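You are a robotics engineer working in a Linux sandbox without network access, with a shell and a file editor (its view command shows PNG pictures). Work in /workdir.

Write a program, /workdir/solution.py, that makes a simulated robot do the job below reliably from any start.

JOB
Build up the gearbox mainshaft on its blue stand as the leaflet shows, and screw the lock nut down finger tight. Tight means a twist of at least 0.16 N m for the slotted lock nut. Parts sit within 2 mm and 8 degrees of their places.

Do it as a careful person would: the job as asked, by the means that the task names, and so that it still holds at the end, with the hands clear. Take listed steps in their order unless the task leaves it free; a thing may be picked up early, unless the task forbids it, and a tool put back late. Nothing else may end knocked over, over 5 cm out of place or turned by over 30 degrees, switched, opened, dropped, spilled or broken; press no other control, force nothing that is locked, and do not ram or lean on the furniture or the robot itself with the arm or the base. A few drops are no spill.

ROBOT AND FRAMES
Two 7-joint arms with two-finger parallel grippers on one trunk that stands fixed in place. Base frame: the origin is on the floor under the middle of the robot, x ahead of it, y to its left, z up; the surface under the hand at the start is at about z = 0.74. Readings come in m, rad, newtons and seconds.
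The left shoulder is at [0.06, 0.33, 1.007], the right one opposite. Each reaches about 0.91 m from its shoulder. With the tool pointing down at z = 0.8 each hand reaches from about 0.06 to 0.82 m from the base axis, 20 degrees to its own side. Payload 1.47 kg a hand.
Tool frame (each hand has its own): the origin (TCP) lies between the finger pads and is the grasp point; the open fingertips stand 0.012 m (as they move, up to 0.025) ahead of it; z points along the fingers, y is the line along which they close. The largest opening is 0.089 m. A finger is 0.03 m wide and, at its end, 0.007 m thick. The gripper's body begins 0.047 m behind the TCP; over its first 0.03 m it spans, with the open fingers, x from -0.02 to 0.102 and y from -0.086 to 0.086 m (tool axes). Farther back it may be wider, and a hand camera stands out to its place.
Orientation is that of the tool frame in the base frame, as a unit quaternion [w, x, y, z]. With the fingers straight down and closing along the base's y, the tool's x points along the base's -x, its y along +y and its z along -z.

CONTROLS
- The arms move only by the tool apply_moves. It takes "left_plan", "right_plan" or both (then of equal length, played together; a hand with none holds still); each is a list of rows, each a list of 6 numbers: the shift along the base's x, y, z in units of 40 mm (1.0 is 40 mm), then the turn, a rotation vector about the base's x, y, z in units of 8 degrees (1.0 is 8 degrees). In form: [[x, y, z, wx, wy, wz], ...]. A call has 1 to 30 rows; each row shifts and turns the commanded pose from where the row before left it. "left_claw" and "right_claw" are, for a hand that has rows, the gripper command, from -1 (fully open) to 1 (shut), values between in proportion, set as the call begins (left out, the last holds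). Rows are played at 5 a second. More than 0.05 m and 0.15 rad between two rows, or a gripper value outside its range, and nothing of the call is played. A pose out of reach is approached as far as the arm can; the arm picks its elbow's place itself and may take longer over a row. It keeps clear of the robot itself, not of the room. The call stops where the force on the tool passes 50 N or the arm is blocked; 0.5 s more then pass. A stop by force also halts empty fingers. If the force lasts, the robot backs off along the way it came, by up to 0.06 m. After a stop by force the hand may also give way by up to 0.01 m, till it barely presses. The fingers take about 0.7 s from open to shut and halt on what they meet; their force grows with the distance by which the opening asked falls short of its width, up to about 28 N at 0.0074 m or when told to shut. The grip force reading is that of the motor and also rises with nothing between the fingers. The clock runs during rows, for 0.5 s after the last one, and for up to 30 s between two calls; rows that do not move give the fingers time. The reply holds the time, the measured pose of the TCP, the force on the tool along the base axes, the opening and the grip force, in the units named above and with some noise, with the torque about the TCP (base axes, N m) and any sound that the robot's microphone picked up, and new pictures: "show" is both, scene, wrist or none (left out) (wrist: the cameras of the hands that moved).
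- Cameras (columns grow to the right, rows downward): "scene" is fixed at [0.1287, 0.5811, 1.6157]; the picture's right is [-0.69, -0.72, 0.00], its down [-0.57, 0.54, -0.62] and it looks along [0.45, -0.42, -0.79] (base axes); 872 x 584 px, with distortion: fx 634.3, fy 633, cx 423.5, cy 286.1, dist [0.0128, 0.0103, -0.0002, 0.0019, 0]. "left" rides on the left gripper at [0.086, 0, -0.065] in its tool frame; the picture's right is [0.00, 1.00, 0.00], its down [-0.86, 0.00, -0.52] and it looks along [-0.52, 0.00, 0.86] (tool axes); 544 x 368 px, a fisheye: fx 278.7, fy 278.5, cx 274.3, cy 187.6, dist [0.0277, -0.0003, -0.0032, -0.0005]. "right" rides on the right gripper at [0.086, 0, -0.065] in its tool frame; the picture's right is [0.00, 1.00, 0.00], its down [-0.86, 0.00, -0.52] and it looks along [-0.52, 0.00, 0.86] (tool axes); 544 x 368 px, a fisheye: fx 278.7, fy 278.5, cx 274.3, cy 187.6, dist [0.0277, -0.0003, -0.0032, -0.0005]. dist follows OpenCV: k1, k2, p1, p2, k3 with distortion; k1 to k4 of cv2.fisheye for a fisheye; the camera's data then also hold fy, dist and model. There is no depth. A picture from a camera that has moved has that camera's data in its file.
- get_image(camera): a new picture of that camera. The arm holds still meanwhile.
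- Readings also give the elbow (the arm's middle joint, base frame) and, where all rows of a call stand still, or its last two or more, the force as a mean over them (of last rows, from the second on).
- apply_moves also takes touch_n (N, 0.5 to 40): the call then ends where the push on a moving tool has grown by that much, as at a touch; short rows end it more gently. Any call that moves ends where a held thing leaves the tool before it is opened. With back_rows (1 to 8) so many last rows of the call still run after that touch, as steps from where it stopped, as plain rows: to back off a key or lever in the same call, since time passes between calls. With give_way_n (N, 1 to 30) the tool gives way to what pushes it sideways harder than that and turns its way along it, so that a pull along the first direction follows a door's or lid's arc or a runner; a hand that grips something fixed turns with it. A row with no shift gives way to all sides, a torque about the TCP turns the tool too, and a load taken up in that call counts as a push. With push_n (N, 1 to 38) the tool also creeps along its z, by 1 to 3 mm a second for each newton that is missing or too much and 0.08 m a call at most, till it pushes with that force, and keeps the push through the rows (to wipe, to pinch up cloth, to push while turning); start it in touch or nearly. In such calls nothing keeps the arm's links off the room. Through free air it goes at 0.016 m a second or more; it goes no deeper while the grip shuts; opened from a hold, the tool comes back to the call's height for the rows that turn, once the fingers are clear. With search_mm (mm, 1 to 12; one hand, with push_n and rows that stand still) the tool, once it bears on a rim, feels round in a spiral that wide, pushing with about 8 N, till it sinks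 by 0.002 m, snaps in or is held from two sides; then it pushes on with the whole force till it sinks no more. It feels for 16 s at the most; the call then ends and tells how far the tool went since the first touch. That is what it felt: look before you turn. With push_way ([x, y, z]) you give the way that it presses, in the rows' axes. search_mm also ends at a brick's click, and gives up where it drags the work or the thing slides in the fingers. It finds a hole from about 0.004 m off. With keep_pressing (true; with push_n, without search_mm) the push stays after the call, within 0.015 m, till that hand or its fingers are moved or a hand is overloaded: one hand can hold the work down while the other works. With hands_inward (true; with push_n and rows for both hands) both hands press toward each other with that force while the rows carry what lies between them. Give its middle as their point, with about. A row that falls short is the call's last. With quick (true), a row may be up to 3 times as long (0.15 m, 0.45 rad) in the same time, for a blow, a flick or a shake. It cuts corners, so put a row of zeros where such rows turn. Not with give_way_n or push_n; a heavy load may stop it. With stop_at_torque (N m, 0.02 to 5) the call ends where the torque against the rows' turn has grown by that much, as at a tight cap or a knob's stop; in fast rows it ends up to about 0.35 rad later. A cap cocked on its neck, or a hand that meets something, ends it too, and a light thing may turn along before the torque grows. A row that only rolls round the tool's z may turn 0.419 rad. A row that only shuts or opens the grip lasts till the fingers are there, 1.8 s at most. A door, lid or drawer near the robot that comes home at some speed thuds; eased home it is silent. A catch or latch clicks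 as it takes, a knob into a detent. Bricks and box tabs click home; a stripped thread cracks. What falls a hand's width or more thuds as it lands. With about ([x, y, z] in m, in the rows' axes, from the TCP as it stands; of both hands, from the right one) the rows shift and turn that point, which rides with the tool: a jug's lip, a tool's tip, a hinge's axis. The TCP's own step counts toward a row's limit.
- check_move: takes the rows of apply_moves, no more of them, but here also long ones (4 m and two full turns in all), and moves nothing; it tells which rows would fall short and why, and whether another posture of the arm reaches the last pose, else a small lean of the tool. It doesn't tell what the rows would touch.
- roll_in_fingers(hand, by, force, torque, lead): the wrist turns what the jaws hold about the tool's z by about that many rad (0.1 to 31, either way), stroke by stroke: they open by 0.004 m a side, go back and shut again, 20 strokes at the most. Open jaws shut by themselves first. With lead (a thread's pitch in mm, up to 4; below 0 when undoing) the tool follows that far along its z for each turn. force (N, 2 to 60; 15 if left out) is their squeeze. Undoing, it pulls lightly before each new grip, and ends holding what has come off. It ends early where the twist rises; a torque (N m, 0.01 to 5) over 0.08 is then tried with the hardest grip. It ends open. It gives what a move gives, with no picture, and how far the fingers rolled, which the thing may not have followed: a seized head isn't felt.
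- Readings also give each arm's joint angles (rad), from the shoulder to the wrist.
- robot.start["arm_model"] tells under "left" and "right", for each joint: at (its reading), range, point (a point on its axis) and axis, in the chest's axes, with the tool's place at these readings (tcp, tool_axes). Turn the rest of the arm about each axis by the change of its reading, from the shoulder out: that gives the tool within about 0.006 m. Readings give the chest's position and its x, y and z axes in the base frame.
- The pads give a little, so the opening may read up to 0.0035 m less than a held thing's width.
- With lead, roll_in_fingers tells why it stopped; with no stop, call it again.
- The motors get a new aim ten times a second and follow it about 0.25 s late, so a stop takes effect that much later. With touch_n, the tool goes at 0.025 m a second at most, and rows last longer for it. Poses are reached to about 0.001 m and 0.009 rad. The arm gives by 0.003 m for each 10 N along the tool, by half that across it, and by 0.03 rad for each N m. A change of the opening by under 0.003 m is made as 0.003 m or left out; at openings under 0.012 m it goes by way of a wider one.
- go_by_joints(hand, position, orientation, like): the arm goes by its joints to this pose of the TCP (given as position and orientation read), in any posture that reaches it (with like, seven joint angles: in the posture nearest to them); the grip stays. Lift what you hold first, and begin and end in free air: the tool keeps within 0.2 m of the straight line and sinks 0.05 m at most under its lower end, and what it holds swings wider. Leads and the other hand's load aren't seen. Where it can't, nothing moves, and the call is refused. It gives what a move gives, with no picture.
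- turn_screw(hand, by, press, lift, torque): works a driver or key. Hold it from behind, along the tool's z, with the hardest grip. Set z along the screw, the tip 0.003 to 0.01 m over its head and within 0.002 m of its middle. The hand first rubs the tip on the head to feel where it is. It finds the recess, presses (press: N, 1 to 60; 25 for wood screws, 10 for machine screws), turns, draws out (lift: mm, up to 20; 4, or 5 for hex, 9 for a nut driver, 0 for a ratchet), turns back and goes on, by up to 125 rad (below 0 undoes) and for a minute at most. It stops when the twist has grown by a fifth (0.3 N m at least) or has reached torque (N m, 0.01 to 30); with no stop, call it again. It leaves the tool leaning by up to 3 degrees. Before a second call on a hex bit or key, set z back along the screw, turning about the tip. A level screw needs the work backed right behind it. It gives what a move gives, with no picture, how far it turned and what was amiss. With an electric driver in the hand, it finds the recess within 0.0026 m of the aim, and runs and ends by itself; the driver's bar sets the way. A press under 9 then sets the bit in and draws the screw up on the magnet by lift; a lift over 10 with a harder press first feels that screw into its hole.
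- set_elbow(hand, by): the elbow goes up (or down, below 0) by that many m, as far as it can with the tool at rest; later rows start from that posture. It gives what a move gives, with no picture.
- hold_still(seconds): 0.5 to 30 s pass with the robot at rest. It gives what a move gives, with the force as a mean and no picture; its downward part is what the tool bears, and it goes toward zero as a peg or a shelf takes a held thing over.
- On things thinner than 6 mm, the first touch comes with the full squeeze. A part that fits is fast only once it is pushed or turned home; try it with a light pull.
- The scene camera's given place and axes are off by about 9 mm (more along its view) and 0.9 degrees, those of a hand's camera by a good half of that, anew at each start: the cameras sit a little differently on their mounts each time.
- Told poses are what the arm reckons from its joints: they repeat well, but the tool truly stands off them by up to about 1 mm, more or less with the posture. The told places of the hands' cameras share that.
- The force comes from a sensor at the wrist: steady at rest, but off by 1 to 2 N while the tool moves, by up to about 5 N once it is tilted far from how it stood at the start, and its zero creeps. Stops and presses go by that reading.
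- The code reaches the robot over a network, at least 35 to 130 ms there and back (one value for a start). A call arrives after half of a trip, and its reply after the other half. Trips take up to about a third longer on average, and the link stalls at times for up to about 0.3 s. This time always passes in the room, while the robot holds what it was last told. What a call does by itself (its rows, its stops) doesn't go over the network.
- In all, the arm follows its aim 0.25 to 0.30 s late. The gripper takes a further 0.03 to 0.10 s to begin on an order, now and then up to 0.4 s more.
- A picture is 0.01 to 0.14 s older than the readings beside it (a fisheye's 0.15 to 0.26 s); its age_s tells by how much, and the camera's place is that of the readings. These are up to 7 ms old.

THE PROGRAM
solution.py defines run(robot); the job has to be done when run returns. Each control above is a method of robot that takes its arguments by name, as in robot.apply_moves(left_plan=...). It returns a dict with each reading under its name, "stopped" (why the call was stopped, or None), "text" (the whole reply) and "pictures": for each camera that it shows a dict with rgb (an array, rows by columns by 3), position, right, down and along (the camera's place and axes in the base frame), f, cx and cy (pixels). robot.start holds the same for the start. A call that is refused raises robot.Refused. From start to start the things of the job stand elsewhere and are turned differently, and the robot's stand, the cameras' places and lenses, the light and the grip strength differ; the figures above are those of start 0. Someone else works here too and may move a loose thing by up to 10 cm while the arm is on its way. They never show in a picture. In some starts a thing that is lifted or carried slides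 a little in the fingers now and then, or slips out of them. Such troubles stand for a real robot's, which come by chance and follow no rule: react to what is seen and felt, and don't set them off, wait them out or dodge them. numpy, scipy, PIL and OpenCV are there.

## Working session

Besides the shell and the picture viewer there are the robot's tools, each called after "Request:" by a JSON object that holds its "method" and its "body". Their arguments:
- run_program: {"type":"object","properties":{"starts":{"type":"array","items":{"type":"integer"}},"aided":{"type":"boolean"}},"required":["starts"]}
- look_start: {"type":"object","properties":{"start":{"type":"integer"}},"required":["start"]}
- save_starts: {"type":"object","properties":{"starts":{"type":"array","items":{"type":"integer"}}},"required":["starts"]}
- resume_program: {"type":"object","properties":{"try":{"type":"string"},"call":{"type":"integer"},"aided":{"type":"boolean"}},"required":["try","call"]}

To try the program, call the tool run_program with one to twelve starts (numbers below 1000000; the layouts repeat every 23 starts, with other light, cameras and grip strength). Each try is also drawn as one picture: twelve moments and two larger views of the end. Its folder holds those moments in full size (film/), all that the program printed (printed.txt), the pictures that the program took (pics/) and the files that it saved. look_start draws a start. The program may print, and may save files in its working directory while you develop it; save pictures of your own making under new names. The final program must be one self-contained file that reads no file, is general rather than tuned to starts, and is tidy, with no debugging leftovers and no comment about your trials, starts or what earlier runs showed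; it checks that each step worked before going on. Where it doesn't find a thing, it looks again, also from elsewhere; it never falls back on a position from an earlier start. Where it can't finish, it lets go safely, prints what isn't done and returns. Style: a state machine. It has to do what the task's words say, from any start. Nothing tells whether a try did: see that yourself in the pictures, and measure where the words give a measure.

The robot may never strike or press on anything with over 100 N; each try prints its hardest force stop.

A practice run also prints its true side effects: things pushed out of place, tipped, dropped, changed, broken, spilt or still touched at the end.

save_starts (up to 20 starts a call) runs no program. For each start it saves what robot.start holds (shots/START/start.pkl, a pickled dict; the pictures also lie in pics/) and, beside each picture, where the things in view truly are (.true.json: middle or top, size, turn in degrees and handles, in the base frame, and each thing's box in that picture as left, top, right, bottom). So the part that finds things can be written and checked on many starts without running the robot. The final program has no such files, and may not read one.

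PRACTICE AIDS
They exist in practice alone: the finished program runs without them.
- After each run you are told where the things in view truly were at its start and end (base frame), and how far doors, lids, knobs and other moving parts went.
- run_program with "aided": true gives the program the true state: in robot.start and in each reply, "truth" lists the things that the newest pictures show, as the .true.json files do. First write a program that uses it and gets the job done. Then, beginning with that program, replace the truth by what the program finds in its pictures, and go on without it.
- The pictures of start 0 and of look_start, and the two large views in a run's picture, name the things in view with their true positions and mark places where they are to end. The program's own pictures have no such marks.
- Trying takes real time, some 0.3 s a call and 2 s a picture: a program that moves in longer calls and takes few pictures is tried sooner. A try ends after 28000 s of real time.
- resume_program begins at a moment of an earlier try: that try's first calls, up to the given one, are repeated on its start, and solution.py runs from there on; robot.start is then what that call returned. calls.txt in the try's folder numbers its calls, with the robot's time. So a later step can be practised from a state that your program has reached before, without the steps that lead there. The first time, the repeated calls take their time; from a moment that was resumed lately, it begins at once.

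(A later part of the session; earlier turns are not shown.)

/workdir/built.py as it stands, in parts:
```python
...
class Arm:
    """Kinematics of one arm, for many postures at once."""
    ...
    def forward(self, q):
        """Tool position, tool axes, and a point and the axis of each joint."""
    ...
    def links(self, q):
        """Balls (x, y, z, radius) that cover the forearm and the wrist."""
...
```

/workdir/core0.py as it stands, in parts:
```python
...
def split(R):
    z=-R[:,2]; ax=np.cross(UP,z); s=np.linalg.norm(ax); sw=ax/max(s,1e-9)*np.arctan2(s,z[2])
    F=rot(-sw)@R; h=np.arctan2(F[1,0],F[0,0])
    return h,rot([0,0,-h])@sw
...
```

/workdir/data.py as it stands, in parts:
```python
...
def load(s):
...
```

Request:
{"method": "run_program", "body": {"starts": [312,313,314,315,316,317,318,319,320,321,322,323]}}

```text
start 312: the program ran to its end; ended at 1176 s after 722 calls; force stops 0; side effects: none; picture: runs/043_start312/film.png
truly, at the start (base frame, m): bronze thrust washer middle [0.564, -0.047, 0.759], turned -101.0 degrees; large needle bearing middle [0.481, 0.198, 0.753], turned 125.0 degrees; large gear middle [0.692, 0.469, 0.761], turned 123.0 degrees; brass synchro ring middle [0.663, 0.025, 0.761], turned -101.0 degrees; splined hub middle [0.417, 0.406, 0.748], turned -30.0 degrees; grooved sleeve middle [0.851, 0.492, 0.75], turned 169.0 degrees; brass synchro ring middle [0.646, -0.063, 0.761], turned -101.0 degrees; small needle bearing middle [0.713, 0.255, 0.754], turned 93.0 degrees; medium gear middle [0.536, 0.309, 0.756], turned -96.0 degrees; black spacer middle [0.385, -0.067, 0.752], turned -31.0 degrees; small gear middle [0.711, 0.603, 0.749], turned -52.0 degrees; ball bearing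 middle [0.501, 0.107, 0.754], turned 112.0 degrees; steel washer middle [0.432, -0.02, 0.759], turned -101.0 degrees; slotted lock nut middle [0.561, 0.542, 0.75], turned -8.0 degrees
truly, at the end (base frame, m): large gear middle [0.64, 0.227, 0.8], turned 107.0 degrees; grooved sleeve middle [0.64, 0.228, 0.821], turned 109.0 degrees; brass synchro ring middle [0.64, 0.227, 0.832], turned -112.0 degrees; medium gear middle [0.64, 0.227, 0.841], turned -90.0 degrees; black spacer middle [0.64, 0.227, 0.86], turned 15.0 degrees; small gear middle [0.64, 0.227, 0.877], turned -122.0 degrees; ball bearing middle [0.64, 0.227, 0.892], turned 126.0 degrees; steel washer middle [0.64, 0.227, 0.899], turned -61.0 degrees; slotted lock nut middle [0.64, 0.227, 0.907], turned 157.0 degrees; parts board middle [0.635, 0.427, 0.751], turned -90.0 degrees
bronze thrust washer: -0.3 mm from its seat
large needle bearing: -0.6 mm from its seat
large gear: -0.2 mm from its seat
brass synchro ring: -0.9 mm from its seat
splined hub: -0.1 mm from its seat
grooved sleeve: -0.8 mm from its seat
brass synchro ring: -0.7 mm from its seat
small needle bearing: -0.5 mm from its seat
medium gear: -0.3 mm from its seat
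black spacer: -0.2 mm from its seat
small gear: -0.1 mm from its seat
ball bearing: +0.2 mm from its seat
steel washer: -0.2 mm from its seat
slotted lock nut: +9.8 mm from its seat
slotted lock nut: +0.8 mm from its seat
The mainshaft is built up and the lock nut is tight.

start 313: the program ran to its end; ended at 1276 s after 801 calls; force stops 0; side effects: none; picture: runs/043_start313/film.png
truly, at the start (base frame, m): bronze thrust washer middle [0.66, -0.118, 0.759], turned -90.0 degrees; large needle bearing middle [0.361, -0.079, 0.753], turned -82.0 degrees; large gear middle [0.762, 0.099, 0.753], turned -31.0 degrees; brass synchro ring middle [0.743, -0.028, 0.761], turned -90.0 degrees; splined hub middle [0.766, 0.35, 0.756], turned -140.0 degrees; grooved sleeve middle [0.524, 0.095, 0.75], turned -178.0 degrees; brass synchro ring middle [0.743, -0.118, 0.761], turned -90.0 degrees; small needle bearing middle [0.578, -0.231, 0.752], turned -46.0 degrees; medium gear middle [0.681, 0.442, 0.757], turned 48.0 degrees; black spacer middle [0.405, 0.008, 0.747], turned -38.0 degrees; small gear middle [0.357, 0.313, 0.749], turned 12.0 degrees; ball bearing middle [0.504, 0.179, 0.746], turned 142.0 degrees; steel washer middle [0.525, -0.118, 0.759], turned -90.0 degrees; slotted lock nut middle [0.437, 0.136, 0.746], turned -74.0 degrees
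truly, at the end (base frame, m): large gear middle [0.64, 0.128, 0.8], turned -44.0 degrees; grooved sleeve middle [0.64, 0.128, 0.821], turned 170.0 degrees; brass synchro ring middle [0.64, 0.127, 0.832], turned 167.0 degrees; medium gear middle [0.64, 0.127, 0.841], turned -6.0 degrees; black spacer middle [0.64, 0.127, 0.86], turned -6.0 degrees; small gear middle [0.64, 0.127, 0.877], turned 61.0 degrees; ball bearing middle [0.64, 0.127, 0.892], turned -164.0 degrees; steel washer middle [0.64, 0.127, 0.899], turned -77.0 degrees; slotted lock nut middle [0.64, 0.127, 0.907], turned -41.0 degrees
bronze thrust washer: it is not where it was seen
bronze thrust washer: +0.0 mm from its seat
large needle bearing: -0.6 mm from its seat
large gear: -0.6 mm from its seat
brass synchro ring: -0.4 mm from its seat
splined hub: -0.2 mm from its seat
grooved sleeve: -0.8 mm from its seat
brass synchro ring: -0.5 mm from its seat
small needle bearing: -0.5 mm from its seat
medium gear: -0.2 mm from its seat
black spacer: -0.2 mm from its seat
small gear: -0.0 mm from its seat
ball bearing: +0.2 mm from its seat
steel washer: -0.1 mm from its seat
slotted lock nut: +9.6 mm from its seat
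slotted lock nut: +0.4 mm from its seat
The mainshaft is built up and the lock nut is tight.

start 314: the program ran to its end; ended at 1577 s after 1203 calls; force stops 0; side effects: none; picture: runs/043_start314/film.png
truly, at the start (base frame, m): bronze thrust washer middle [0.652, -0.161, 0.759], turned -90.0 degrees; large needle bearing middle [0.686, -0.254, 0.753], turned 9.0 degrees; large gear middle [0.732, 0.444, 0.753], turned -30.0 degrees; brass synchro ring middle [0.736, -0.071, 0.761], turned -90.0 degrees; splined hub middle [0.41, 0.072, 0.748], turned -47.0 degrees; grooved sleeve middle [0.624, 0.225, 0.758], turned 38.0 degrees; brass synchro ring middle [0.735, -0.161, 0.761], turned -90.0 degrees; small needle bearing middle [0.517, -0.272, 0.752], turned -171.0 degrees; medium gear middle [0.398, 0.175, 0.752], turned -2.0 degrees; black spacer middle [0.587, 0.136, 0.753], turned -157.0 degrees; small gear middle [0.477, 0.373, 0.755], turned -171.0 degrees; ball bearing middle [0.755, 0.115, 0.746], turned -3.0 degrees; steel washer middle [0.517, -0.159, 0.759], turned -90.0 degrees; slotted lock nut middle [0.53, 0.045, 0.746], turned -88.0 degrees
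truly, at the end (base frame, m): bronze thrust washer middle [0.64, 0.077, 0.785], turned -131.0 degrees; large gear middle [0.64, 0.077, 0.8], turned -96.0 degrees; grooved sleeve middle [0.64, 0.077, 0.821], turned 31.0 degrees; brass synchro ring middle [0.64, 0.077, 0.832], turned 167.0 degrees; medium gear middle [0.64, 0.077, 0.841], turned 26.0 degrees; black spacer middle [0.64, 0.077, 0.86], turned -165.0 degrees; small gear middle [0.477, 0.373, 0.755], turned -171.0 degrees; ball bearing middle [0.755, 0.115, 0.746], turned -3.0 degrees; steel washer middle [0.517, -0.159, 0.759], turned -90.0 degrees; slotted lock nut middle [0.53, 0.045, 0.746], turned -88.0 degrees
bronze thrust washer: -0.2 mm from its seat
large needle bearing: -0.7 mm from its seat
large gear: -0.4 mm from its seat
brass synchro ring: -0.6 mm from its seat
splined hub: -0.2 mm from its seat
grooved sleeve: -0.8 mm from its seat
brass synchro ring: -1.0 mm from its seat
small needle bearing: the small needle bearing slipped out of the fingers
small needle bearing: -0.8 mm from its seat
medium gear: -0.2 mm from its seat
black spacer: -0.3 mm from its seat
small gear: stopped on the way: stopped (left hand): the arm was blocked (forearm on something outside); the commanded pose is now the measured one
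small gear: stopped on the way: stopped (left hand): the arm was blocked; the commanded pose is now the measured one
small gear: stopped on the way: stopped (left hand): the arm was blocked (forearm on something outside); the commanded pose is now the measured one
small gear: stopped on the way: stopped (left hand): the arm was blocked (forearm on something outside); the commanded pose is now the measured one
small gear: stopped on the way: stopped (left hand): the arm was blocked (forearm on something outside); the commanded pose is now the measured one
small gear: it is not on the shaft
small gear: stopped on the way: stopped (left hand): the arm was blocked (forearm on something outside); the commanded pose is now the measured one
small gear: stopped on the way: stopped (left hand): the arm was blocked (forearm on something outside); the commanded pose is now the measured one
small gear: stopped on the way: stopped (left hand): the arm was blocked (forearm on something outside); the commanded pose is now the measured one
small gear: stopped on the way: stopped (left hand): the arm was blocked (forearm on something outside); the commanded pose is now the measured one
small gear: stopped on the way: stopped (left hand): the arm was blocked (forearm on something outside); the commanded pose is now the measured one
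Not done: small gear, ball bearing, steel washer, slotted lock nut

start 315: the program ran to its end; ended at 1535 s after 1001 calls; force stops 0; side effects: none; picture: runs/043_start315/film.png
truly, at the start (base frame, m): bronze thrust washer middle [0.657, -0.089, 0.759], turned -72.0 degrees; large needle bearing middle [0.84, -0.119, 0.753], turned -108.0 degrees; large gear middle [0.8, 0.486, 0.758], turned 157.0 degrees; brass synchro ring middle [0.707, 0.023, 0.761], turned -72.0 degrees; splined hub middle [0.755, 0.302, 0.756], turned -69.0 degrees; grooved sleeve middle [0.76, 0.147, 0.75], turned -79.0 degrees; brass synchro ring middle [0.735, -0.062, 0.761], turned -72.0 degrees; small needle bearing middle [0.441, 0.146, 0.752], turned -167.0 degrees; medium gear middle [0.423, 0.28, 0.752], turned -44.0 degrees; black spacer middle [0.468, -0.039, 0.755], turned 43.0 degrees; small gear middle [0.624, 0.454, 0.757], turned -165.0 degrees; ball bearing middle [0.547, 0.163, 0.746], turned 32.0 degrees; steel washer middle [0.528, -0.131, 0.759], turned -72.0 degrees; slotted lock nut middle [0.524, 0.264, 0.751], turned -112.0 degrees
truly, at the end (base frame, m): large gear middle [0.64, 0.177, 0.8], turned 97.0 degrees; grooved sleeve middle [0.64, 0.177, 0.821], turned 132.0 degrees; brass synchro ring middle [0.64, 0.177, 0.832], turned 166.0 degrees; medium gear middle [0.64, 0.177, 0.841], turned -27.0 degrees; black spacer middle [0.64, 0.177, 0.86], turned -106.0 degrees; small gear middle [0.64, 0.177, 0.877], turned 179.0 degrees; ball bearing middle [0.64, 0.177, 0.892], turned 21.0 degrees; steel washer middle [0.64, 0.177, 0.899], turned -43.0 degrees; slotted lock nut middle [0.64, 0.177, 0.907], turned -125.0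 degrees
bronze thrust washer: +0.1 mm from its seat
large needle bearing: -0.4 mm from its seat
large gear: -0.2 mm from its seat
brass synchro ring: -0.6 mm from its seat
splined hub: the splined hub slipped out of the fingers
splined hub: +0.0 mm from its seat
grooved sleeve: the grooved sleeve slipped out of the fingers
grooved sleeve: -0.3 mm from its seat
brass synchro ring: -0.3 mm from its seat
small needle bearing: -0.2 mm from its seat
medium gear: +0.3 mm from its seat
black spacer: the black spacer slipped out of the fingers
black spacer: -0.1 mm from its seat
small gear: +0.3 mm from its seat
ball bearing: +0.5 mm from its seat
steel washer: +0.4 mm from its seat
slotted lock nut: +9.9 mm from its seat
slotted lock nut: +0.9 mm from its seat
The mainshaft is built up and the lock nut is tight.

start 316: the program ran to its end; ended at 1277 s after 805 calls; force stops 0; side effects: none; picture: runs/043_start316/film.png
truly, at the start (base frame, m): bronze thrust washer middle [0.66, -0.068, 0.759], turned -90.0 degrees; large needle bearing middle [0.508, 0.149, 0.753], turned 169.0 degrees; large gear middle [0.621, 0.564, 0.753], turned -18.0 degrees; brass synchro ring middle [0.743, 0.022, 0.761], turned -90.0 degrees; splined hub middle [0.427, 0.356, 0.748], turned -155.0 degrees; grooved sleeve middle [0.532, 0.374, 0.758], turned 43.0 degrees; brass synchro ring middle [0.743, -0.068, 0.761], turned -90.0 degrees; small needle bearing middle [0.567, 0.113, 0.752], turned -165.0 degrees; medium gear middle [0.756, 0.168, 0.752], turned 144.0 degrees; black spacer middle [0.713, -0.161, 0.747], turned -35.0 degrees; small gear middle [0.425, 0.159, 0.749], turned -66.0 degrees; ball bearing middle [0.653, 0.078, 0.752], turned 99.0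 degrees; steel washer middle [0.525, -0.068, 0.759], turned -90.0 degrees; slotted lock nut middle [0.545, 0.235, 0.746], turned -17.0 degrees
truly, at the end (base frame, m): large gear middle [0.64, 0.177, 0.8], turned -90.0 degrees; grooved sleeve middle [0.64, 0.177, 0.821], turned 52.0 degrees; brass synchro ring middle [0.639, 0.177, 0.832], turned 156.0 degrees; medium gear middle [0.64, 0.178, 0.841], turned 129.0 degrees; black spacer middle [0.64, 0.177, 0.86], turned -52.0 degrees; small gear middle [0.64, 0.177, 0.877], turned -1.0 degrees; ball bearing middle [0.64, 0.177, 0.892], turned -24.0 degrees; steel washer middle [0.64, 0.177, 0.899], turned -49.0 degrees; slotted lock nut middle [0.64, 0.177, 0.907], turned -44.0 degrees
bronze thrust washer: -0.5 mm from its seat
large needle bearing: -0.8 mm from its seat
large gear: -0.1 mm from its seat
brass synchro ring: -0.3 mm from its seat
splined hub: -0.3 mm from its seat
grooved sleeve: it has moved
grooved sleeve: -0.8 mm from its seat
brass synchro ring: -0.8 mm from its seat
small needle bearing: -0.8 mm from its seat
medium gear: -0.2 mm from its seat
black spacer: -0.2 mm from its seat
small gear: +0.1 mm from its seat
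ball bearing: +0.1 mm from its seat
steel washer: +0.1 mm from its seat
slotted lock nut: +9.6 mm from its seat
slotted lock nut: +0.8 mm from its seat
The mainshaft is built up and the lock nut is tight.

start 317: the program ran to its end; ended at 1194 s after 775 calls; force stops 0; side effects: none; picture: runs/043_start317/film.png
truly, at the start (base frame, m): bronze thrust washer middle [0.67, -0.004, 0.759], turned -89.0 degrees; large needle bearing middle [0.375, 0.02, 0.753], turned -27.0 degrees; large gear middle [0.728, 0.515, 0.761], turned 84.0 degrees; brass synchro ring middle [0.751, 0.088, 0.761], turned -89.0 degrees; splined hub middle [0.565, 0.628, 0.748], turned 162.0 degrees; grooved sleeve middle [0.654, 0.303, 0.759], turned 77.0 degrees; brass synchro ring middle [0.753, -0.002, 0.761], turned -89.0 degrees; small needle bearing middle [0.766, 0.203, 0.752], turned -100.0 degrees; medium gear middle [0.44, 0.218, 0.752], turned 161.0 degrees; black spacer middle [0.711, -0.065, 0.752], turned -85.0 degrees; small gear middle [0.641, 0.424, 0.757], turned 42.0 degrees; ball bearing middle [0.435, 0.119, 0.746], turned -10.0 degrees; steel washer middle [0.535, -0.007, 0.759], turned -89.0 degrees; slotted lock nut middle [0.555, 0.532, 0.752], turned 120.0 degrees; yellow hose middle [0.558, -0.293, 0.743]
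truly, at the end (base frame, m): large gear middle [0.64, 0.227, 0.8], turned 43.0 degrees; grooved sleeve middle [0.64, 0.227, 0.821], turned 72.0 degrees; brass synchro ring middle [0.64, 0.227, 0.832], turned 143.0 degrees; medium gear middle [0.64, 0.227, 0.841], turned -177.0 degrees; black spacer middle [0.64, 0.227, 0.86], turned -155.0 degrees; small gear middle [0.64, 0.227, 0.877], turned 62.0 degrees; ball bearing middle [0.64, 0.227, 0.892], turned 38.0 degrees; steel washer middle [0.64, 0.227, 0.899], turned -43.0 degrees; slotted lock nut middle [0.64, 0.227, 0.907], turned -97.0 degrees
bronze thrust washer: +0.1 mm from its seat
large needle bearing: -0.5 mm from its seat
large gear: -0.2 mm from its seat
brass synchro ring: -0.5 mm from its seat
splined hub: -0.2 mm from its seat
grooved sleeve: -0.6 mm from its seat
brass synchro ring: -0.5 mm from its seat
small needle bearing: -0.2 mm from its seat
medium gear: the medium gear slipped out of the fingers
medium gear: -0.2 mm from its seat
black spacer: +0.0 mm from its seat
small gear: +0.1 mm from its seat
ball bearing: +0.3 mm from its seat
steel washer: -0.3 mm from its seat
slotted lock nut: +9.8 mm from its seat
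slotted lock nut: +0.8 mm from its seat
The mainshaft is built up and the lock nut is tight.

start 318: the program ran to its end; ended at 1053 s after 700 calls; force stops 0; side effects: none; picture: runs/043_start318/film.png
truly, at the start (base frame, m): bronze thrust washer middle [0.685, -0.026, 0.759], turned -89.0 degrees; large needle bearing middle [0.455, 0.091, 0.753], turned 56.0 degrees; large gear middle [0.671, 0.605, 0.753], turned 122.0 degrees; brass synchro ring middle [0.767, 0.065, 0.761], turned -89.0 degrees; splined hub middle [0.392, 0.304, 0.748], turned 95.0 degrees; grooved sleeve middle [0.499, 0.186, 0.75], turned 99.0 degrees; brass synchro ring middle [0.768, -0.025, 0.761], turned -89.0 degrees; small needle bearing middle [0.719, 0.167, 0.752], turned 57.0 degrees; medium gear middle [0.749, 0.263, 0.752], turned 128.0 degrees; black spacer middle [0.553, -0.135, 0.747], turned -150.0 degrees; small gear middle [0.614, 0.456, 0.757], turned -152.0 degrees; ball bearing middle [0.461, -0.09, 0.746], turned 61.0 degrees; steel washer middle [0.55, -0.027, 0.759], turned -89.0 degrees; slotted lock nut middle [0.702, 0.523, 0.754], turned -118.0 degrees
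truly, at the end (base frame, m): large gear middle [0.64, 0.226, 0.8], turned 46.0 degrees; grooved sleeve middle [0.64, 0.227, 0.821], turned 108.0 degrees; brass synchro ring middle [0.64, 0.227, 0.832], turned -133.0 degrees; medium gear middle [0.64, 0.227, 0.841], turned 111.0 degrees; black spacer middle [0.64, 0.227, 0.86], turned -130.0 degrees; small gear middle [0.64, 0.227, 0.877], turned -121.0 degrees; ball bearing middle [0.64, 0.227, 0.892], turned 123.0 degrees; steel washer middle [0.64, 0.227, 0.899], turned -53.0 degrees; slotted lock nut middle [0.64, 0.227, 0.907], turned -169.0 degrees; parts board middle [0.635, 0.427, 0.751], turned -90.0 degrees
bronze thrust washer: -0.3 mm from its seat
large needle bearing: -0.5 mm from its seat
large gear: -0.2 mm from its seat
brass synchro ring: -0.2 mm from its seat
splined hub: -0.1 mm from its seat
grooved sleeve: -0.5 mm from its seat
brass synchro ring: -0.3 mm from its seat
small needle bearing: -0.2 mm from its seat
medium gear: -0.2 mm from its seat
black spacer: -0.1 mm from its seat
small gear: +0.1 mm from its seat
ball bearing: +0.3 mm from its seat
steel washer: +0.4 mm from its seat
slotted lock nut: +9.7 mm from its seat
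slotted lock nut: +0.8 mm from its seat
The mainshaft is built up and the lock nut is tight.

start 319: the program ran to its end; ended at 1438 s after 924 calls; force stops 0; side effects: none; picture: runs/043_start319/film.png
truly, at the start (base frame, m): bronze thrust washer middle [0.673, 0.024, 0.759], turned -85.0 degrees; large needle bearing middle [0.426, 0.31, 0.753], turned -172.0 degrees; large gear middle [0.616, 0.584, 0.761], turned -29.0 degrees; brass synchro ring middle [0.749, 0.12, 0.761], turned -85.0 degrees; splined hub middle [0.668, 0.406, 0.754], turned -74.0 degrees; grooved sleeve middle [0.749, 0.455, 0.758], turned 21.0 degrees; brass synchro ring middle [0.756, 0.03, 0.761], turned -85.0 degrees; small needle bearing middle [0.767, 0.219, 0.752], turned -124.0 degrees; medium gear middle [0.489, 0.396, 0.757], turned 9.0 degrees; black spacer middle [0.518, 0.111, 0.755], turned 3.0 degrees; small gear middle [0.706, 0.569, 0.757], turned 69.0 degrees; ball bearing middle [0.548, 0.238, 0.746], turned -142.0 degrees; steel washer middle [0.539, 0.013, 0.759], turned -85.0 degrees; slotted lock nut middle [0.483, 0.296, 0.746], turned 80.0 degrees; yellow hose middle [0.558, -0.243, 0.743]
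truly, at the end (base frame, m): large gear middle [0.64, 0.278, 0.8], turned -108.0 degrees; grooved sleeve middle [0.64, 0.277, 0.821], turned -10.0 degrees; brass synchro ring middle [0.64, 0.277, 0.832], turned -133.0 degrees; medium gear middle [0.64, 0.277, 0.841], turned 24.0 degrees; black spacer middle [0.64, 0.277, 0.86], turned -5.0 degrees; small gear middle [0.64, 0.277, 0.877], turned 62.0 degrees; ball bearing middle [0.64, 0.277, 0.892], turned -126.0 degrees; steel washer middle [0.64, 0.277, 0.899], turned -44.0 degrees; slotted lock nut middle [0.64, 0.277, 0.907], turned 87.0 degrees
bronze thrust washer: -0.0 mm from its seat
large needle bearing: -0.6 mm from its seat
large gear: -0.1 mm from its seat
brass synchro ring: -0.4 mm from its seat
splined hub: +0.2 mm from its seat
grooved sleeve: it has moved
grooved sleeve: it is not where it was seen
grooved sleeve: -0.7 mm from its seat
brass synchro ring: -0.1 mm from its seat
small needle bearing: -1.9 mm from its seat
medium gear: +0.1 mm from its seat
black spacer: +0.3 mm from its seat
small gear: +0.1 mm from its seat
ball bearing: the ball bearing slipped out of the fingers
ball bearing: +0.2 mm from its seat
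steel washer: +0.3 mm from its seat
slotted lock nut: +9.7 mm from its seat
slotted lock nut: +0.9 mm from its seat
The mainshaft is built up and the lock nut is tight.

start 320: the program ran to its end; ended at 1314 s after 864 calls; force stops 0; side effects: none; picture: runs/043_start320/film.png
truly, at the start (base frame, m): bronze thrust washer middle [0.664, -0.208, 0.759], turned -94.0 degrees; large needle bearing middle [0.437, 0.055, 0.753], turned -126.0 degrees; large gear middle [0.599, 0.273, 0.761], turned -125.0 degrees; brass synchro ring middle [0.752, -0.123, 0.761], turned -94.0 degrees; splined hub middle [0.521, 0.383, 0.756], turned 18.0 degrees; grooved sleeve middle [0.705, 0.06, 0.756], turned 169.0 degrees; brass synchro ring middle [0.747, -0.213, 0.761], turned -94.0 degrees; small needle bearing middle [0.443, -0.056, 0.752], turned -4.0 degrees; medium gear middle [0.538, 0.123, 0.752], turned 124.0 degrees; black spacer middle [0.573, -0.148, 0.755], turned 146.0 degrees; small gear middle [0.496, 0.285, 0.757], turned -2.0 degrees; ball bearing middle [0.584, 0.003, 0.746], turned -49.0 degrees; steel washer middle [0.529, -0.199, 0.759], turned -94.0 degrees; slotted lock nut middle [0.679, 0.377, 0.746], turned 114.0 degrees; parts board middle [0.503, 0.292, 0.751], turned -104.0 degrees
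truly, at the end (base frame, m): large gear middle [0.639, 0.077, 0.8], turned -133.0 degrees; grooved sleeve middle [0.64, 0.077, 0.821], turned 171.0 degrees; brass synchro ring middle [0.64, 0.077, 0.832], turned -137.0 degrees; medium gear middle [0.64, 0.077, 0.841], turned 143.0 degrees; black spacer middle [0.64, 0.077, 0.86], turned 127.0 degrees; small gear middle [0.64, 0.077, 0.877], turned -2.0 degrees; ball bearing middle [0.64, 0.077, 0.892], turned 178.0 degrees; steel washer middle [0.64, 0.077, 0.899], turned -67.0 degrees; slotted lock nut middle [0.64, 0.077, 0.907], turned -54.0 degrees; parts board middle [0.503, 0.292, 0.751], turned -104.0 degrees
bronze thrust washer: -0.3 mm from its seat
large needle bearing: -0.5 mm from its seat
large gear: -0.3 mm from its seat
brass synchro ring: -0.3 mm from its seat
splined hub: -0.3 mm from its seat
grooved sleeve: -0.6 mm from its seat
brass synchro ring: -0.8 mm from its seat
small needle bearing: -0.2 mm from its seat
medium gear: -0.1 mm from its seat
black spacer: -0.1 mm from its seat
small gear: the small gear slipped out of the fingers
small gear: +0.3 mm from its seat
ball bearing: +0.1 mm from its seat
steel washer: -0.3 mm from its seat
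slotted lock nut: +9.7 mm from its seat
slotted lock nut: +0.7 mm from its seat
The mainshaft is built up and the lock nut is tight.

start 321: the program ran to its end; ended at 1136 s after 718 calls; force stops 0; side effects: none; picture: runs/043_start321/film.png
truly, at the start (base frame, m): bronze thrust washer middle [0.653, -0.113, 0.759], turned -96.0 degrees; large needle bearing middle [0.378, 0.147, 0.753], turned 134.0 degrees; large gear middle [0.581, 0.523, 0.753], turned -141.0 degrees; brass synchro ring middle [0.746, -0.033, 0.761], turned -96.0 degrees; splined hub middle [0.558, 0.173, 0.748], turned 24.0 degrees; grooved sleeve middle [0.551, 0.288, 0.758], turned 18.0 degrees; brass synchro ring middle [0.736, -0.122, 0.761], turned -96.0 degrees; small needle bearing middle [0.739, 0.09, 0.752], turned -92.0 degrees; medium gear middle [0.732, 0.177, 0.752], turned 171.0 degrees; black spacer middle [0.445, 0.156, 0.747], turned 121.0 degrees; small gear middle [0.751, 0.349, 0.757], turned 159.0 degrees; ball bearing middle [0.403, 0.0, 0.746], turned 174.0 degrees; steel washer middle [0.519, -0.099, 0.759], turned -96.0 degrees; slotted lock nut middle [0.697, 0.509, 0.746], turned -147.0 degrees
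truly, at the end (base frame, m): large gear middle [0.64, 0.177, 0.8], turned 157.0 degrees; grooved sleeve middle [0.64, 0.177, 0.821], turned 28.0 degrees; brass synchro ring middle [0.64, 0.177, 0.832], turned -126.0 degrees; medium gear middle [0.64, 0.177, 0.841], turned 156.0 degrees; black spacer middle [0.64, 0.177, 0.86], turned 139.0 degrees; small gear middle [0.64, 0.177, 0.877], turned -178.0 degrees; ball bearing middle [0.64, 0.177, 0.892], turned -82.0 degrees; steel washer middle [0.64, 0.177, 0.899], turned -53.0 degrees; slotted lock nut middle [0.64, 0.177, 0.907], turned 96.0 degrees
bronze thrust washer: -0.7 mm from its seat
large needle bearing: -0.5 mm from its seat
large gear: -0.2 mm from its seat
brass synchro ring: -0.2 mm from its seat
splined hub: -0.0 mm from its seat
grooved sleeve: -0.6 mm from its seat
brass synchro ring: -0.6 mm from its seat
small needle bearing: -0.3 mm from its seat
medium gear: -0.2 mm from its seat
black spacer: +0.0 mm from its seat
small gear: +0.3 mm from its seat
ball bearing: +0.1 mm from its seat
steel washer: +0.3 mm from its seat
slotted lock nut: +9.7 mm from its seat
slotted lock nut: +0.8 mm from its seat
The mainshaft is built up and the lock nut is tight.

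start 322: the program ran to its end; ended at 1124 s after 704 calls; force stops 0; side effects: none; picture: runs/043_start322/film.png
truly, at the start (base frame, m): bronze thrust washer middle [0.569, -0.072, 0.759], turned -88.0 degrees; large needle bearing middle [0.499, -0.073, 0.761], turned 48.0 degrees; large gear middle [0.42, 0.412, 0.753], turned 16.0 degrees; brass synchro ring middle [0.649, 0.021, 0.761], turned -88.0 degrees; splined hub middle [0.68, 0.441, 0.756], turned 151.0 degrees; grooved sleeve middle [0.558, 0.226, 0.75], turned 153.0 degrees; brass synchro ring middle [0.652, -0.069, 0.761], turned -88.0 degrees; small needle bearing middle [0.474, 0.151, 0.752], turned 167.0 degrees; medium gear middle [0.822, 0.471, 0.752], turned 168.0 degrees; black spacer middle [0.565, 0.118, 0.747], turned 68.0 degrees; small gear middle [0.354, 0.231, 0.749], turned 14.0 degrees; ball bearing middle [0.734, 0.143, 0.746], turned -108.0 degrees; steel washer middle [0.434, -0.078, 0.759], turned -88.0 degrees; slotted lock nut middle [0.712, 0.26, 0.746], turned 101.0 degrees
truly, at the end (base frame, m): large gear middle [0.64, 0.177, 0.8], turned 18.0 degrees; grooved sleeve middle [0.64, 0.177, 0.821], turned 109.0 degrees; brass synchro ring middle [0.64, 0.177, 0.832], turned -120.0 degrees; medium gear middle [0.64, 0.177, 0.841], turned 105.0 degrees; black spacer middle [0.64, 0.177, 0.86], turned -88.0 degrees; small gear middle [0.64, 0.177, 0.877], turned 58.0 degrees; ball bearing middle [0.64, 0.177, 0.892], turned 96.0 degrees; steel washer middle [0.64, 0.177, 0.899], turned -45.0 degrees; slotted lock nut middle [0.64, 0.177, 0.907], turned 94.0 degrees; parts board middle [0.635, 0.377, 0.751], turned -90.0 degrees
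bronze thrust washer: -0.0 mm from its seat
large needle bearing: -0.4 mm from its seat
large gear: -0.1 mm from its seat
brass synchro ring: -0.6 mm from its seat
splined hub: +0.0 mm from its seat
grooved sleeve: -0.6 mm from its seat
brass synchro ring: -0.5 mm from its seat
small needle bearing: -0.1 mm from its seat
medium gear: +0.0 mm from its seat
black spacer: -0.2 mm from its seat
small gear: +0.2 mm from its seat
ball bearing: +0.2 mm from its seat
steel washer: +0.3 mm from its seat
slotted lock nut: +9.8 mm from its seat
slotted lock nut: +1.2 mm from its seat
The mainshaft is built up and the lock nut is tight.

start 323: the program ran to its end; ended at 1278 s after 830 calls; force stops 0; side effects: none; picture: runs/043_start323/film.png
truly, at the start (base frame, m): bronze thrust washer middle [0.609, -0.153, 0.759], turned -99.0 degrees; large needle bearing middle [0.582, 0.005, 0.757], turned 49.0 degrees; large gear middle [0.56, 0.412, 0.761], turned -24.0 degrees; brass synchro ring middle [0.706, -0.078, 0.761], turned -99.0 degrees; splined hub middle [0.526, 0.162, 0.748], turned -155.0 degrees; grooved sleeve middle [0.466, 0.313, 0.758], turned 26.0 degrees; brass synchro ring middle [0.691, -0.167, 0.761], turned -99.0 degrees; small needle bearing middle [0.752, 0.109, 0.752], turned -143.0 degrees; medium gear middle [0.588, 0.282, 0.76], turned 49.0 degrees; black spacer middle [0.711, 0.048, 0.747], turned -92.0 degrees; small gear middle [0.859, 0.371, 0.749], turned -23.0 degrees; ball bearing middle [0.545, 0.074, 0.746], turned -122.0 degrees; steel washer middle [0.476, -0.131, 0.759], turned -99.0 degrees; slotted lock nut middle [0.624, 0.193, 0.751], turned 17.0 degrees
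truly, at the end (base frame, m): large gear middle [0.641, 0.127, 0.8], turned -21.0 degrees; grooved sleeve middle [0.64, 0.127, 0.821], turned 28.0 degrees; brass synchro ring middle [0.64, 0.127, 0.832], turned -117.0 degrees; medium gear middle [0.64, 0.127, 0.841], turned 61.0 degrees; black spacer middle [0.64, 0.127, 0.86], turned 116.0 degrees; small gear middle [0.64, 0.127, 0.877], turned -60.0 degrees; ball bearing middle [0.64, 0.127, 0.892], turned -120.0 degrees; steel washer middle [0.64, 0.127, 0.899], turned -68.0 degrees; slotted lock nut middle [0.64, 0.127, 0.907], turned 33.0 degrees; parts board middle [0.611, 0.345, 0.751], turned -84.0 degrees
bronze thrust washer: -0.2 mm from its seat
large needle bearing: -0.3 mm from its seat
large gear: -0.3 mm from its seat
brass synchro ring: -0.3 mm from its seat
splined hub: -0.0 mm from its seat
grooved sleeve: -0.4 mm from its seat
brass synchro ring: -0.2 mm from its seat
small needle bearing: -0.2 mm from its seat
medium gear: +0.2 mm from its seat
black spacer: +0.2 mm from its seat
small gear: +0.4 mm from its seat
ball bearing: +0.5 mm from its seat
steel washer: +0.5 mm from its seat
slotted lock nut: it is not where it was seen
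slotted lock nut: +9.9 mm from its seat
slotted lock nut: +1.1 mm from its seat
The mainshaft is built up and the lock nut is tight.
```

View /workdir/runs/043_start314/film.png

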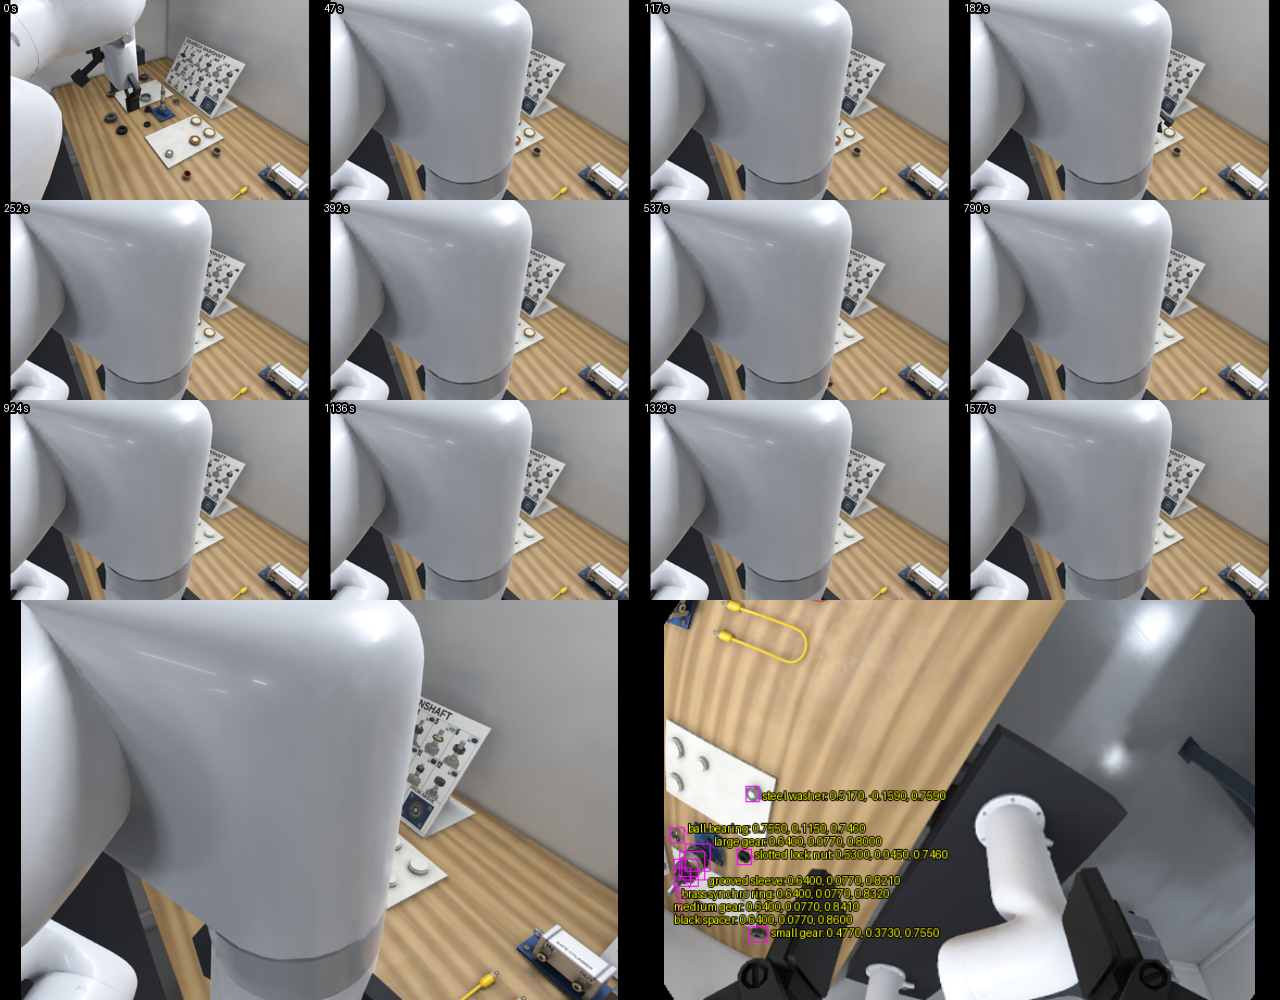

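```bash
cd /workdir && cat > seq.py <<'EOF'
import sys
rows=[l.split() for l in open(f'runs/{sys.argv[1]}/calls.txt')]
out=[];prev=0
for r in rows:
    n,t,name=int(r[0]),float(r[1]),r[3]
    out.append((n,t,{'go_by_joints':'J','apply_moves':'m','hold_still':'h','get_image':'I','roll_in_fingers':'R'}[name],t-prev));prev=t
a,b=int(sys.argv[2]),int(sys.argv[3])
print(' '.join((f'\n[{n}@{t:.0f}] ' if n%20==0 else '')+f'{c}{d:.1f}' for n,t,c,d in out[a:b] if c!='h' or n%20==0))
EOF
python3 seq.py 043_start314 600 900; ls runs/043_start314/pics | wc -l; ls runs/043_start314/film; ls runs/043_start314/pics | sed -n '150,175p' | tr '\n' ' '
```

```text
I0.1 J1.5 J1.5 I0.0 J1.8 J1.8 I0.0 J1.6 I0.1 J1.9 J2.0 J1.8 J0.9 I0.0 J1.9 
[620@826] h1.2 I0.0 J1.7 I0.0 J1.5 I0.0 J1.6 J1.6 I0.0 m10.1 J1.3 J1.6 J0.9 I0.0 J1.9 
[640@854] I0.1 m1.4 J1.5 J1.4 J2.5 m0.9 m1.0 J1.9 J1.9 J1.9 J1.9 J1.9 I0.1 J1.8 I0.1 J1.7 I0.0 
[660@880] J1.7 J1.6 I0.0 J1.7 J1.7 I0.0 J1.8 J1.7 I0.1 J1.5 J1.6 I0.0 J1.8 J1.8 I0.1 
[680@903] J1.7 I0.0 J1.7 J1.7 J1.7 I0.1 J2.7 I0.1 J1.6 I0.2 J1.7 I0.0 J1.6 J1.6 
[700@924] I0.1 m8.6 J1.3 J2.3 J1.6 I0.1 J1.8 I0.1 m1.6 J1.3 J1.3 J2.4 m1.0 m1.0 J1.9 J1.9 J1.9 J1.9 
[720@960] J1.9 I0.0 J1.8 I0.0 J1.7 I0.1 J1.7 J1.6 I0.0 J1.8 J1.7 I0.0 J1.8 J1.7 
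[740@980] I0.2 J1.4 J1.6 I0.1 J1.8 J1.7 I0.0 J1.6 I0.0 J1.8 J1.7 J1.7 I0.0 J1.9 I0.0 
[760@1003] J1.7 I0.1 J1.5 I0.0 J1.7 J1.5 I0.0 m8.8 J1.6 I0.0 J1.7 I0.1 m1.4 J1.3 J1.4 
[780@1031] J1.7 m1.0 m1.0 J1.9 J1.9 J1.8 J1.9 J1.9 I0.0 J2.6 I0.1 J2.5 I0.0 J1.7 J1.6 I0.1 
[800@1057] J1.7 J1.6 I0.1 J1.7 J1.7 I0.0 J1.5 J1.5 I0.1 J1.8 J1.8 I0.1 J1.6 I0.2 J1.7 
[820@1079] J1.7 J1.8 I0.0 J1.9 I0.1 J1.8 I0.0 J1.3 I0.0 J1.6 J1.7 I0.0 m9.9 J1.4 J2.5 
[840@1110] J1.6 I0.1 J2.4 I0.0 m2.3 J1.2 J1.4 J2.3 m1.0 J1.6 J2.3 m1.6 m0.9 m1.2 m3.2 m1.2 m1.4 J1.0 
[860@1139] J1.8 J1.8 J1.7 J1.8 J1.8 I0.0 J1.7 I0.0 J1.8 I0.0 J1.7 J1.6 I0.0 J1.8 J1.8 
[880@1162] I0.1 J1.7 J1.8 I0.1 J2.2 J1.4 I0.1 J2.6 J1.7 I0.0 J1.6 I0.0 J1.7 J1.7 J1.7 
[900@1185] I0.0
444
00_0s.png
01_47s.png
02_117s.png
03_182s.png
04_252s.png
05_392s.png
06_537s.png
07_790s.png
08_924s.png
09_1136s.png
10_1329s.png
11_1577s.png
1226_left.png 1229_left.json 1229_left.png 1234_left.json 1234_left.png 1237_left.json 1237_left.png 123_left.json 123_left.png 1240_left.json 1240_left.png 1243_left.json 1243_left.png 1247_left.json 1247_left.png 1254_left.json 1254_left.png 1257_left.json 1257_left.png 140_left.json 140_left.png 149_left.json 149_left.png 154_left.json 154_left.png 172_left.json 
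```

```bash
cd /workdir && sed -n '636,648p' runs/043_start314/calls.txt && cat > solution.py <<'EOF'
import sys, pickle
sys.path.insert(0,'/workdir')
import numpy as np
from built import *
def run(robot):
    s = robot.start
    print({k: v for k, v in s.items() if k.startswith('left') or k in ('stopped', 't')})
    pickle.dump({k: v for k, v in s.items() if k != 'pictures'}, open('state.pkl', 'wb'))
    print(list(s))
    robot.apply_moves(right_plan=[[0.5, -0.7, -0.5, 0, 0, 0]] * 8)
    robot.get_image(camera='scene'); robot.get_image(camera='left')
EOF
```

```text
636 850.5 s hold_still
637 850.5 s get_image
638 852.4 s go_by_joints
639 853.4 s hold_still
640 853.5 s get_image
641 854.9 s apply_moves
642 856.4 s go_by_joints
643 857.8 s go_by_joints
644 860.3 s go_by_joints
645 861.2 s apply_moves
646 862.2 s apply_moves
647 864.1 s go_by_joints
648 866.0 s go_by_joints
```

Request:
{"method": "resume_program", "body": {"try": "043_start314", "call": 644}}

```text
start 314: the program ran to its end; ended at 863 s after 3 calls; force stops 0; side effects: none; picture: runs/044_start314/film.png
truly, at the start (base frame, m): bronze thrust washer middle [0.652, -0.161, 0.759], turned -90.0 degrees; large needle bearing middle [0.686, -0.254, 0.753], turned 9.0 degrees; large gear middle [0.732, 0.444, 0.753], turned -30.0 degrees; brass synchro ring middle [0.736, -0.071, 0.761], turned -90.0 degrees; splined hub middle [0.41, 0.072, 0.748], turned -47.0 degrees; grooved sleeve middle [0.624, 0.225, 0.758], turned 38.0 degrees; brass synchro ring middle [0.735, -0.161, 0.761], turned -90.0 degrees; small needle bearing middle [0.517, -0.272, 0.752], turned -171.0 degrees; medium gear middle [0.398, 0.175, 0.752], turned -2.0 degrees; black spacer middle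 [0.587, 0.136, 0.753], turned -157.0 degrees; small gear middle [0.477, 0.373, 0.755], turned -171.0 degrees; ball bearing middle [0.755, 0.115, 0.746], turned -3.0 degrees; steel washer middle [0.517, -0.159, 0.759], turned -90.0 degrees; slotted lock nut middle [0.53, 0.045, 0.746], turned -88.0 degrees
truly, at the end (base frame, m): large gear middle [0.64, 0.077, 0.8], turned -96.0 degrees; grooved sleeve middle [0.64, 0.077, 0.821], turned 31.0 degrees; brass synchro ring middle [0.64, 0.077, 0.832], turned 167.0 degrees; medium gear middle [0.64, 0.077, 0.841], turned 26.0 degrees; black spacer middle [0.64, 0.077, 0.86], turned -165.0 degrees; small gear middle [0.477, 0.373, 0.755], turned -171.0 degrees; ball bearing middle [0.755, 0.115, 0.746], turned -3.0 degrees; steel washer middle [0.517, -0.159, 0.759], turned -90.0 degrees; slotted lock nut middle [0.53, 0.045, 0.746], turned -88.0 degrees; parts board middle [0.635, 0.277, 0.751], turned -90.0 degrees; red hose middle [0.55, -0.547, 0.743]; red hose plug middle [0.648, -0.573, 0.747], turned -90.0 degrees; red hose plug middle [0.648, -0.521, 0.747], turned -90.0 degrees; yellow hose middle [0.558, -0.443, 0.743]; yellow hose plug middle [0.656, -0.469, 0.747], turned -90.0 degrees; yellow hose plug middle [0.656, -0.417, 0.747], turned -90.0 degrees
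{'stopped': 'stopped (left hand): the arm was blocked; the commanded pose is now the measured one', 't': 860.3, 'left_position': [0.4685, 0.3684, 0.8848], 'left_orientation': [-0.296, -0.261, 0.9, -0.184], 'left_contact_force': [-0.2, -1.1, 0.1], 'left_torque': [0.12, -0.02, -0.04], 'left_width': 0.0628, 'left_grip_force': 0.0, 'left_joint angles': [-1.225, 0.712, 1.131, 1.84, -0.138, 1.513, -2.557], 'left_elbow': [0.1749, 0.5099, 1.2139]}
['stopped', 'text', 't', 'left_position', 'left_orientation', 'left_contact_force', 'left_torque', 'left_width', 'left_grip_force', 'left_joint angles', 'left_elbow', 'right_position', 'right_orientation', 'right_contact_force', 'right_torque', 'right_width', 'right_grip_force', 'right_joint angles', 'right_elbow', 'the left forearm leant on something, up to 58 N', 'chest position', 'chest axes', 'hardest press of base, trunk or arm so far', 'stops so far', 'stopped (left hand)', 'pictures', 'arm_model']
```

Request:
{"method": "save_starts", "body": {"starts": [314]}}

```text
shots/314: start.pkl, pics/000_scene.true.json, pics/000_right.true.json, pics/000_left.true.json
```

```bash
cd /workdir && ls runs/044_start314/pics && python3 - <<'EOF'
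import pickle,numpy as np
from built import *
np.set_printoptions(precision=3,suppress=True)
s=pickle.load(open('runs/044_start314/state.pkl','rb')); print(s['text'][-900:])
arm=Arm(s,'left'); q=np.array([s['left_joint angles']])
tcp,tool,pts,ax=arm.forward(q); print('tcp',tcp,'\ntool',tool[0],'\npts',pts[0],'\nlinks',arm.links(q)[0], '\nlimits',arm.limits)
import json,glob
for f in glob.glob('shots/314/pics/*scene.json'): print(json.load(open(f)))
EOF
```

```text
697_scene.json
697_scene.png
698_left.json
698_left.png
, 0.3684, 0.8848]
left_orientation: [-0.296, -0.261, 0.9, -0.184]
left_contact_force: [-0.2, -1.1, 0.1]
left_torque: [0.12, -0.02, -0.04]
left_width: 0.0628
left_grip_force: 0.0
left_joint angles: [-1.225, 0.712, 1.131, 1.84, -0.138, 1.513, -2.557]
left_elbow: [0.1749, 0.5099, 1.2139]
right_position: [0.2507, -0.479, 1.1211]
right_orientation: [0.0, 0.865, -0.501, 0.001]
right_contact_force: [-0.2, -1.1, -0.3]
right_torque: [0.18, -0.01, -0.01]
right_width: 0.0889
right_grip_force: 0.1
right_joint angles: [-0.661, -0.771, 0.0, 2.234, 0.0, 1.677, 0.387]
right_elbow: [-0.0709, -0.2281, 1.254]
the left forearm leant on something, up to 58 N
chest position: [0.0001, 0.0001, 1.0069]
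chest axes: [[1.0, 0.0, 0.0], [0.0, 1.0, 0.0], [0.0, 0.0, 1.0]]
hardest press of base, trunk or arm so far: 49 N
stops so far: 2
stopped (left hand): the arm was blocked; the commanded pose is now the measured one
tcp [[0.469 0.368 0.885]] 
tool [[-0.689 -0.578 -0.437]
 [-0.36   0.796 -0.486]
 [ 0.629 -0.178 -0.757]] 
pts [[0.06  0.33  1.007]
 [0.06  0.33  1.007]
 [0.125 0.51  1.229]
 [0.175 0.51  1.214]
 [0.509 0.499 1.104]
 [0.509 0.499 1.104]
 [0.534 0.441 0.998]] 
links [[0.175 0.51  1.214 0.075]
 [0.259 0.507 1.187 0.075]
 [0.342 0.504 1.159 0.075]
 [0.425 0.502 1.132 0.075]
 [0.509 0.499 1.104 0.075]
 [0.543 0.451 1.014 0.05 ]
 [0.561 0.47  1.044 0.05 ]
 [0.578 0.49  1.074 0.05 ]] 
limits [[-3.054  3.054]
 [-2.025  2.059]
 [-3.054  3.054]
 [-0.052  3.159]
 [-3.054  3.054]
 [-1.658  3.107]
 [-3.054  3.054]]
{'position': [0.1977, -0.5803, 1.4212], 'right': [0.8473, -0.5312, 0.0], 'down': [-0.3141, -0.5009, -0.8065], 'along': [0.4284, 0.6833, -0.5912], 'f': 585.3, 'cx': 423.5, 'cy': 286.1, 'fy': 584.1, 'dist': [0.0128, 0.0103, -0.0002, 0.0019, 0], 'model': 'radial', 'age_s': 0.033}
```

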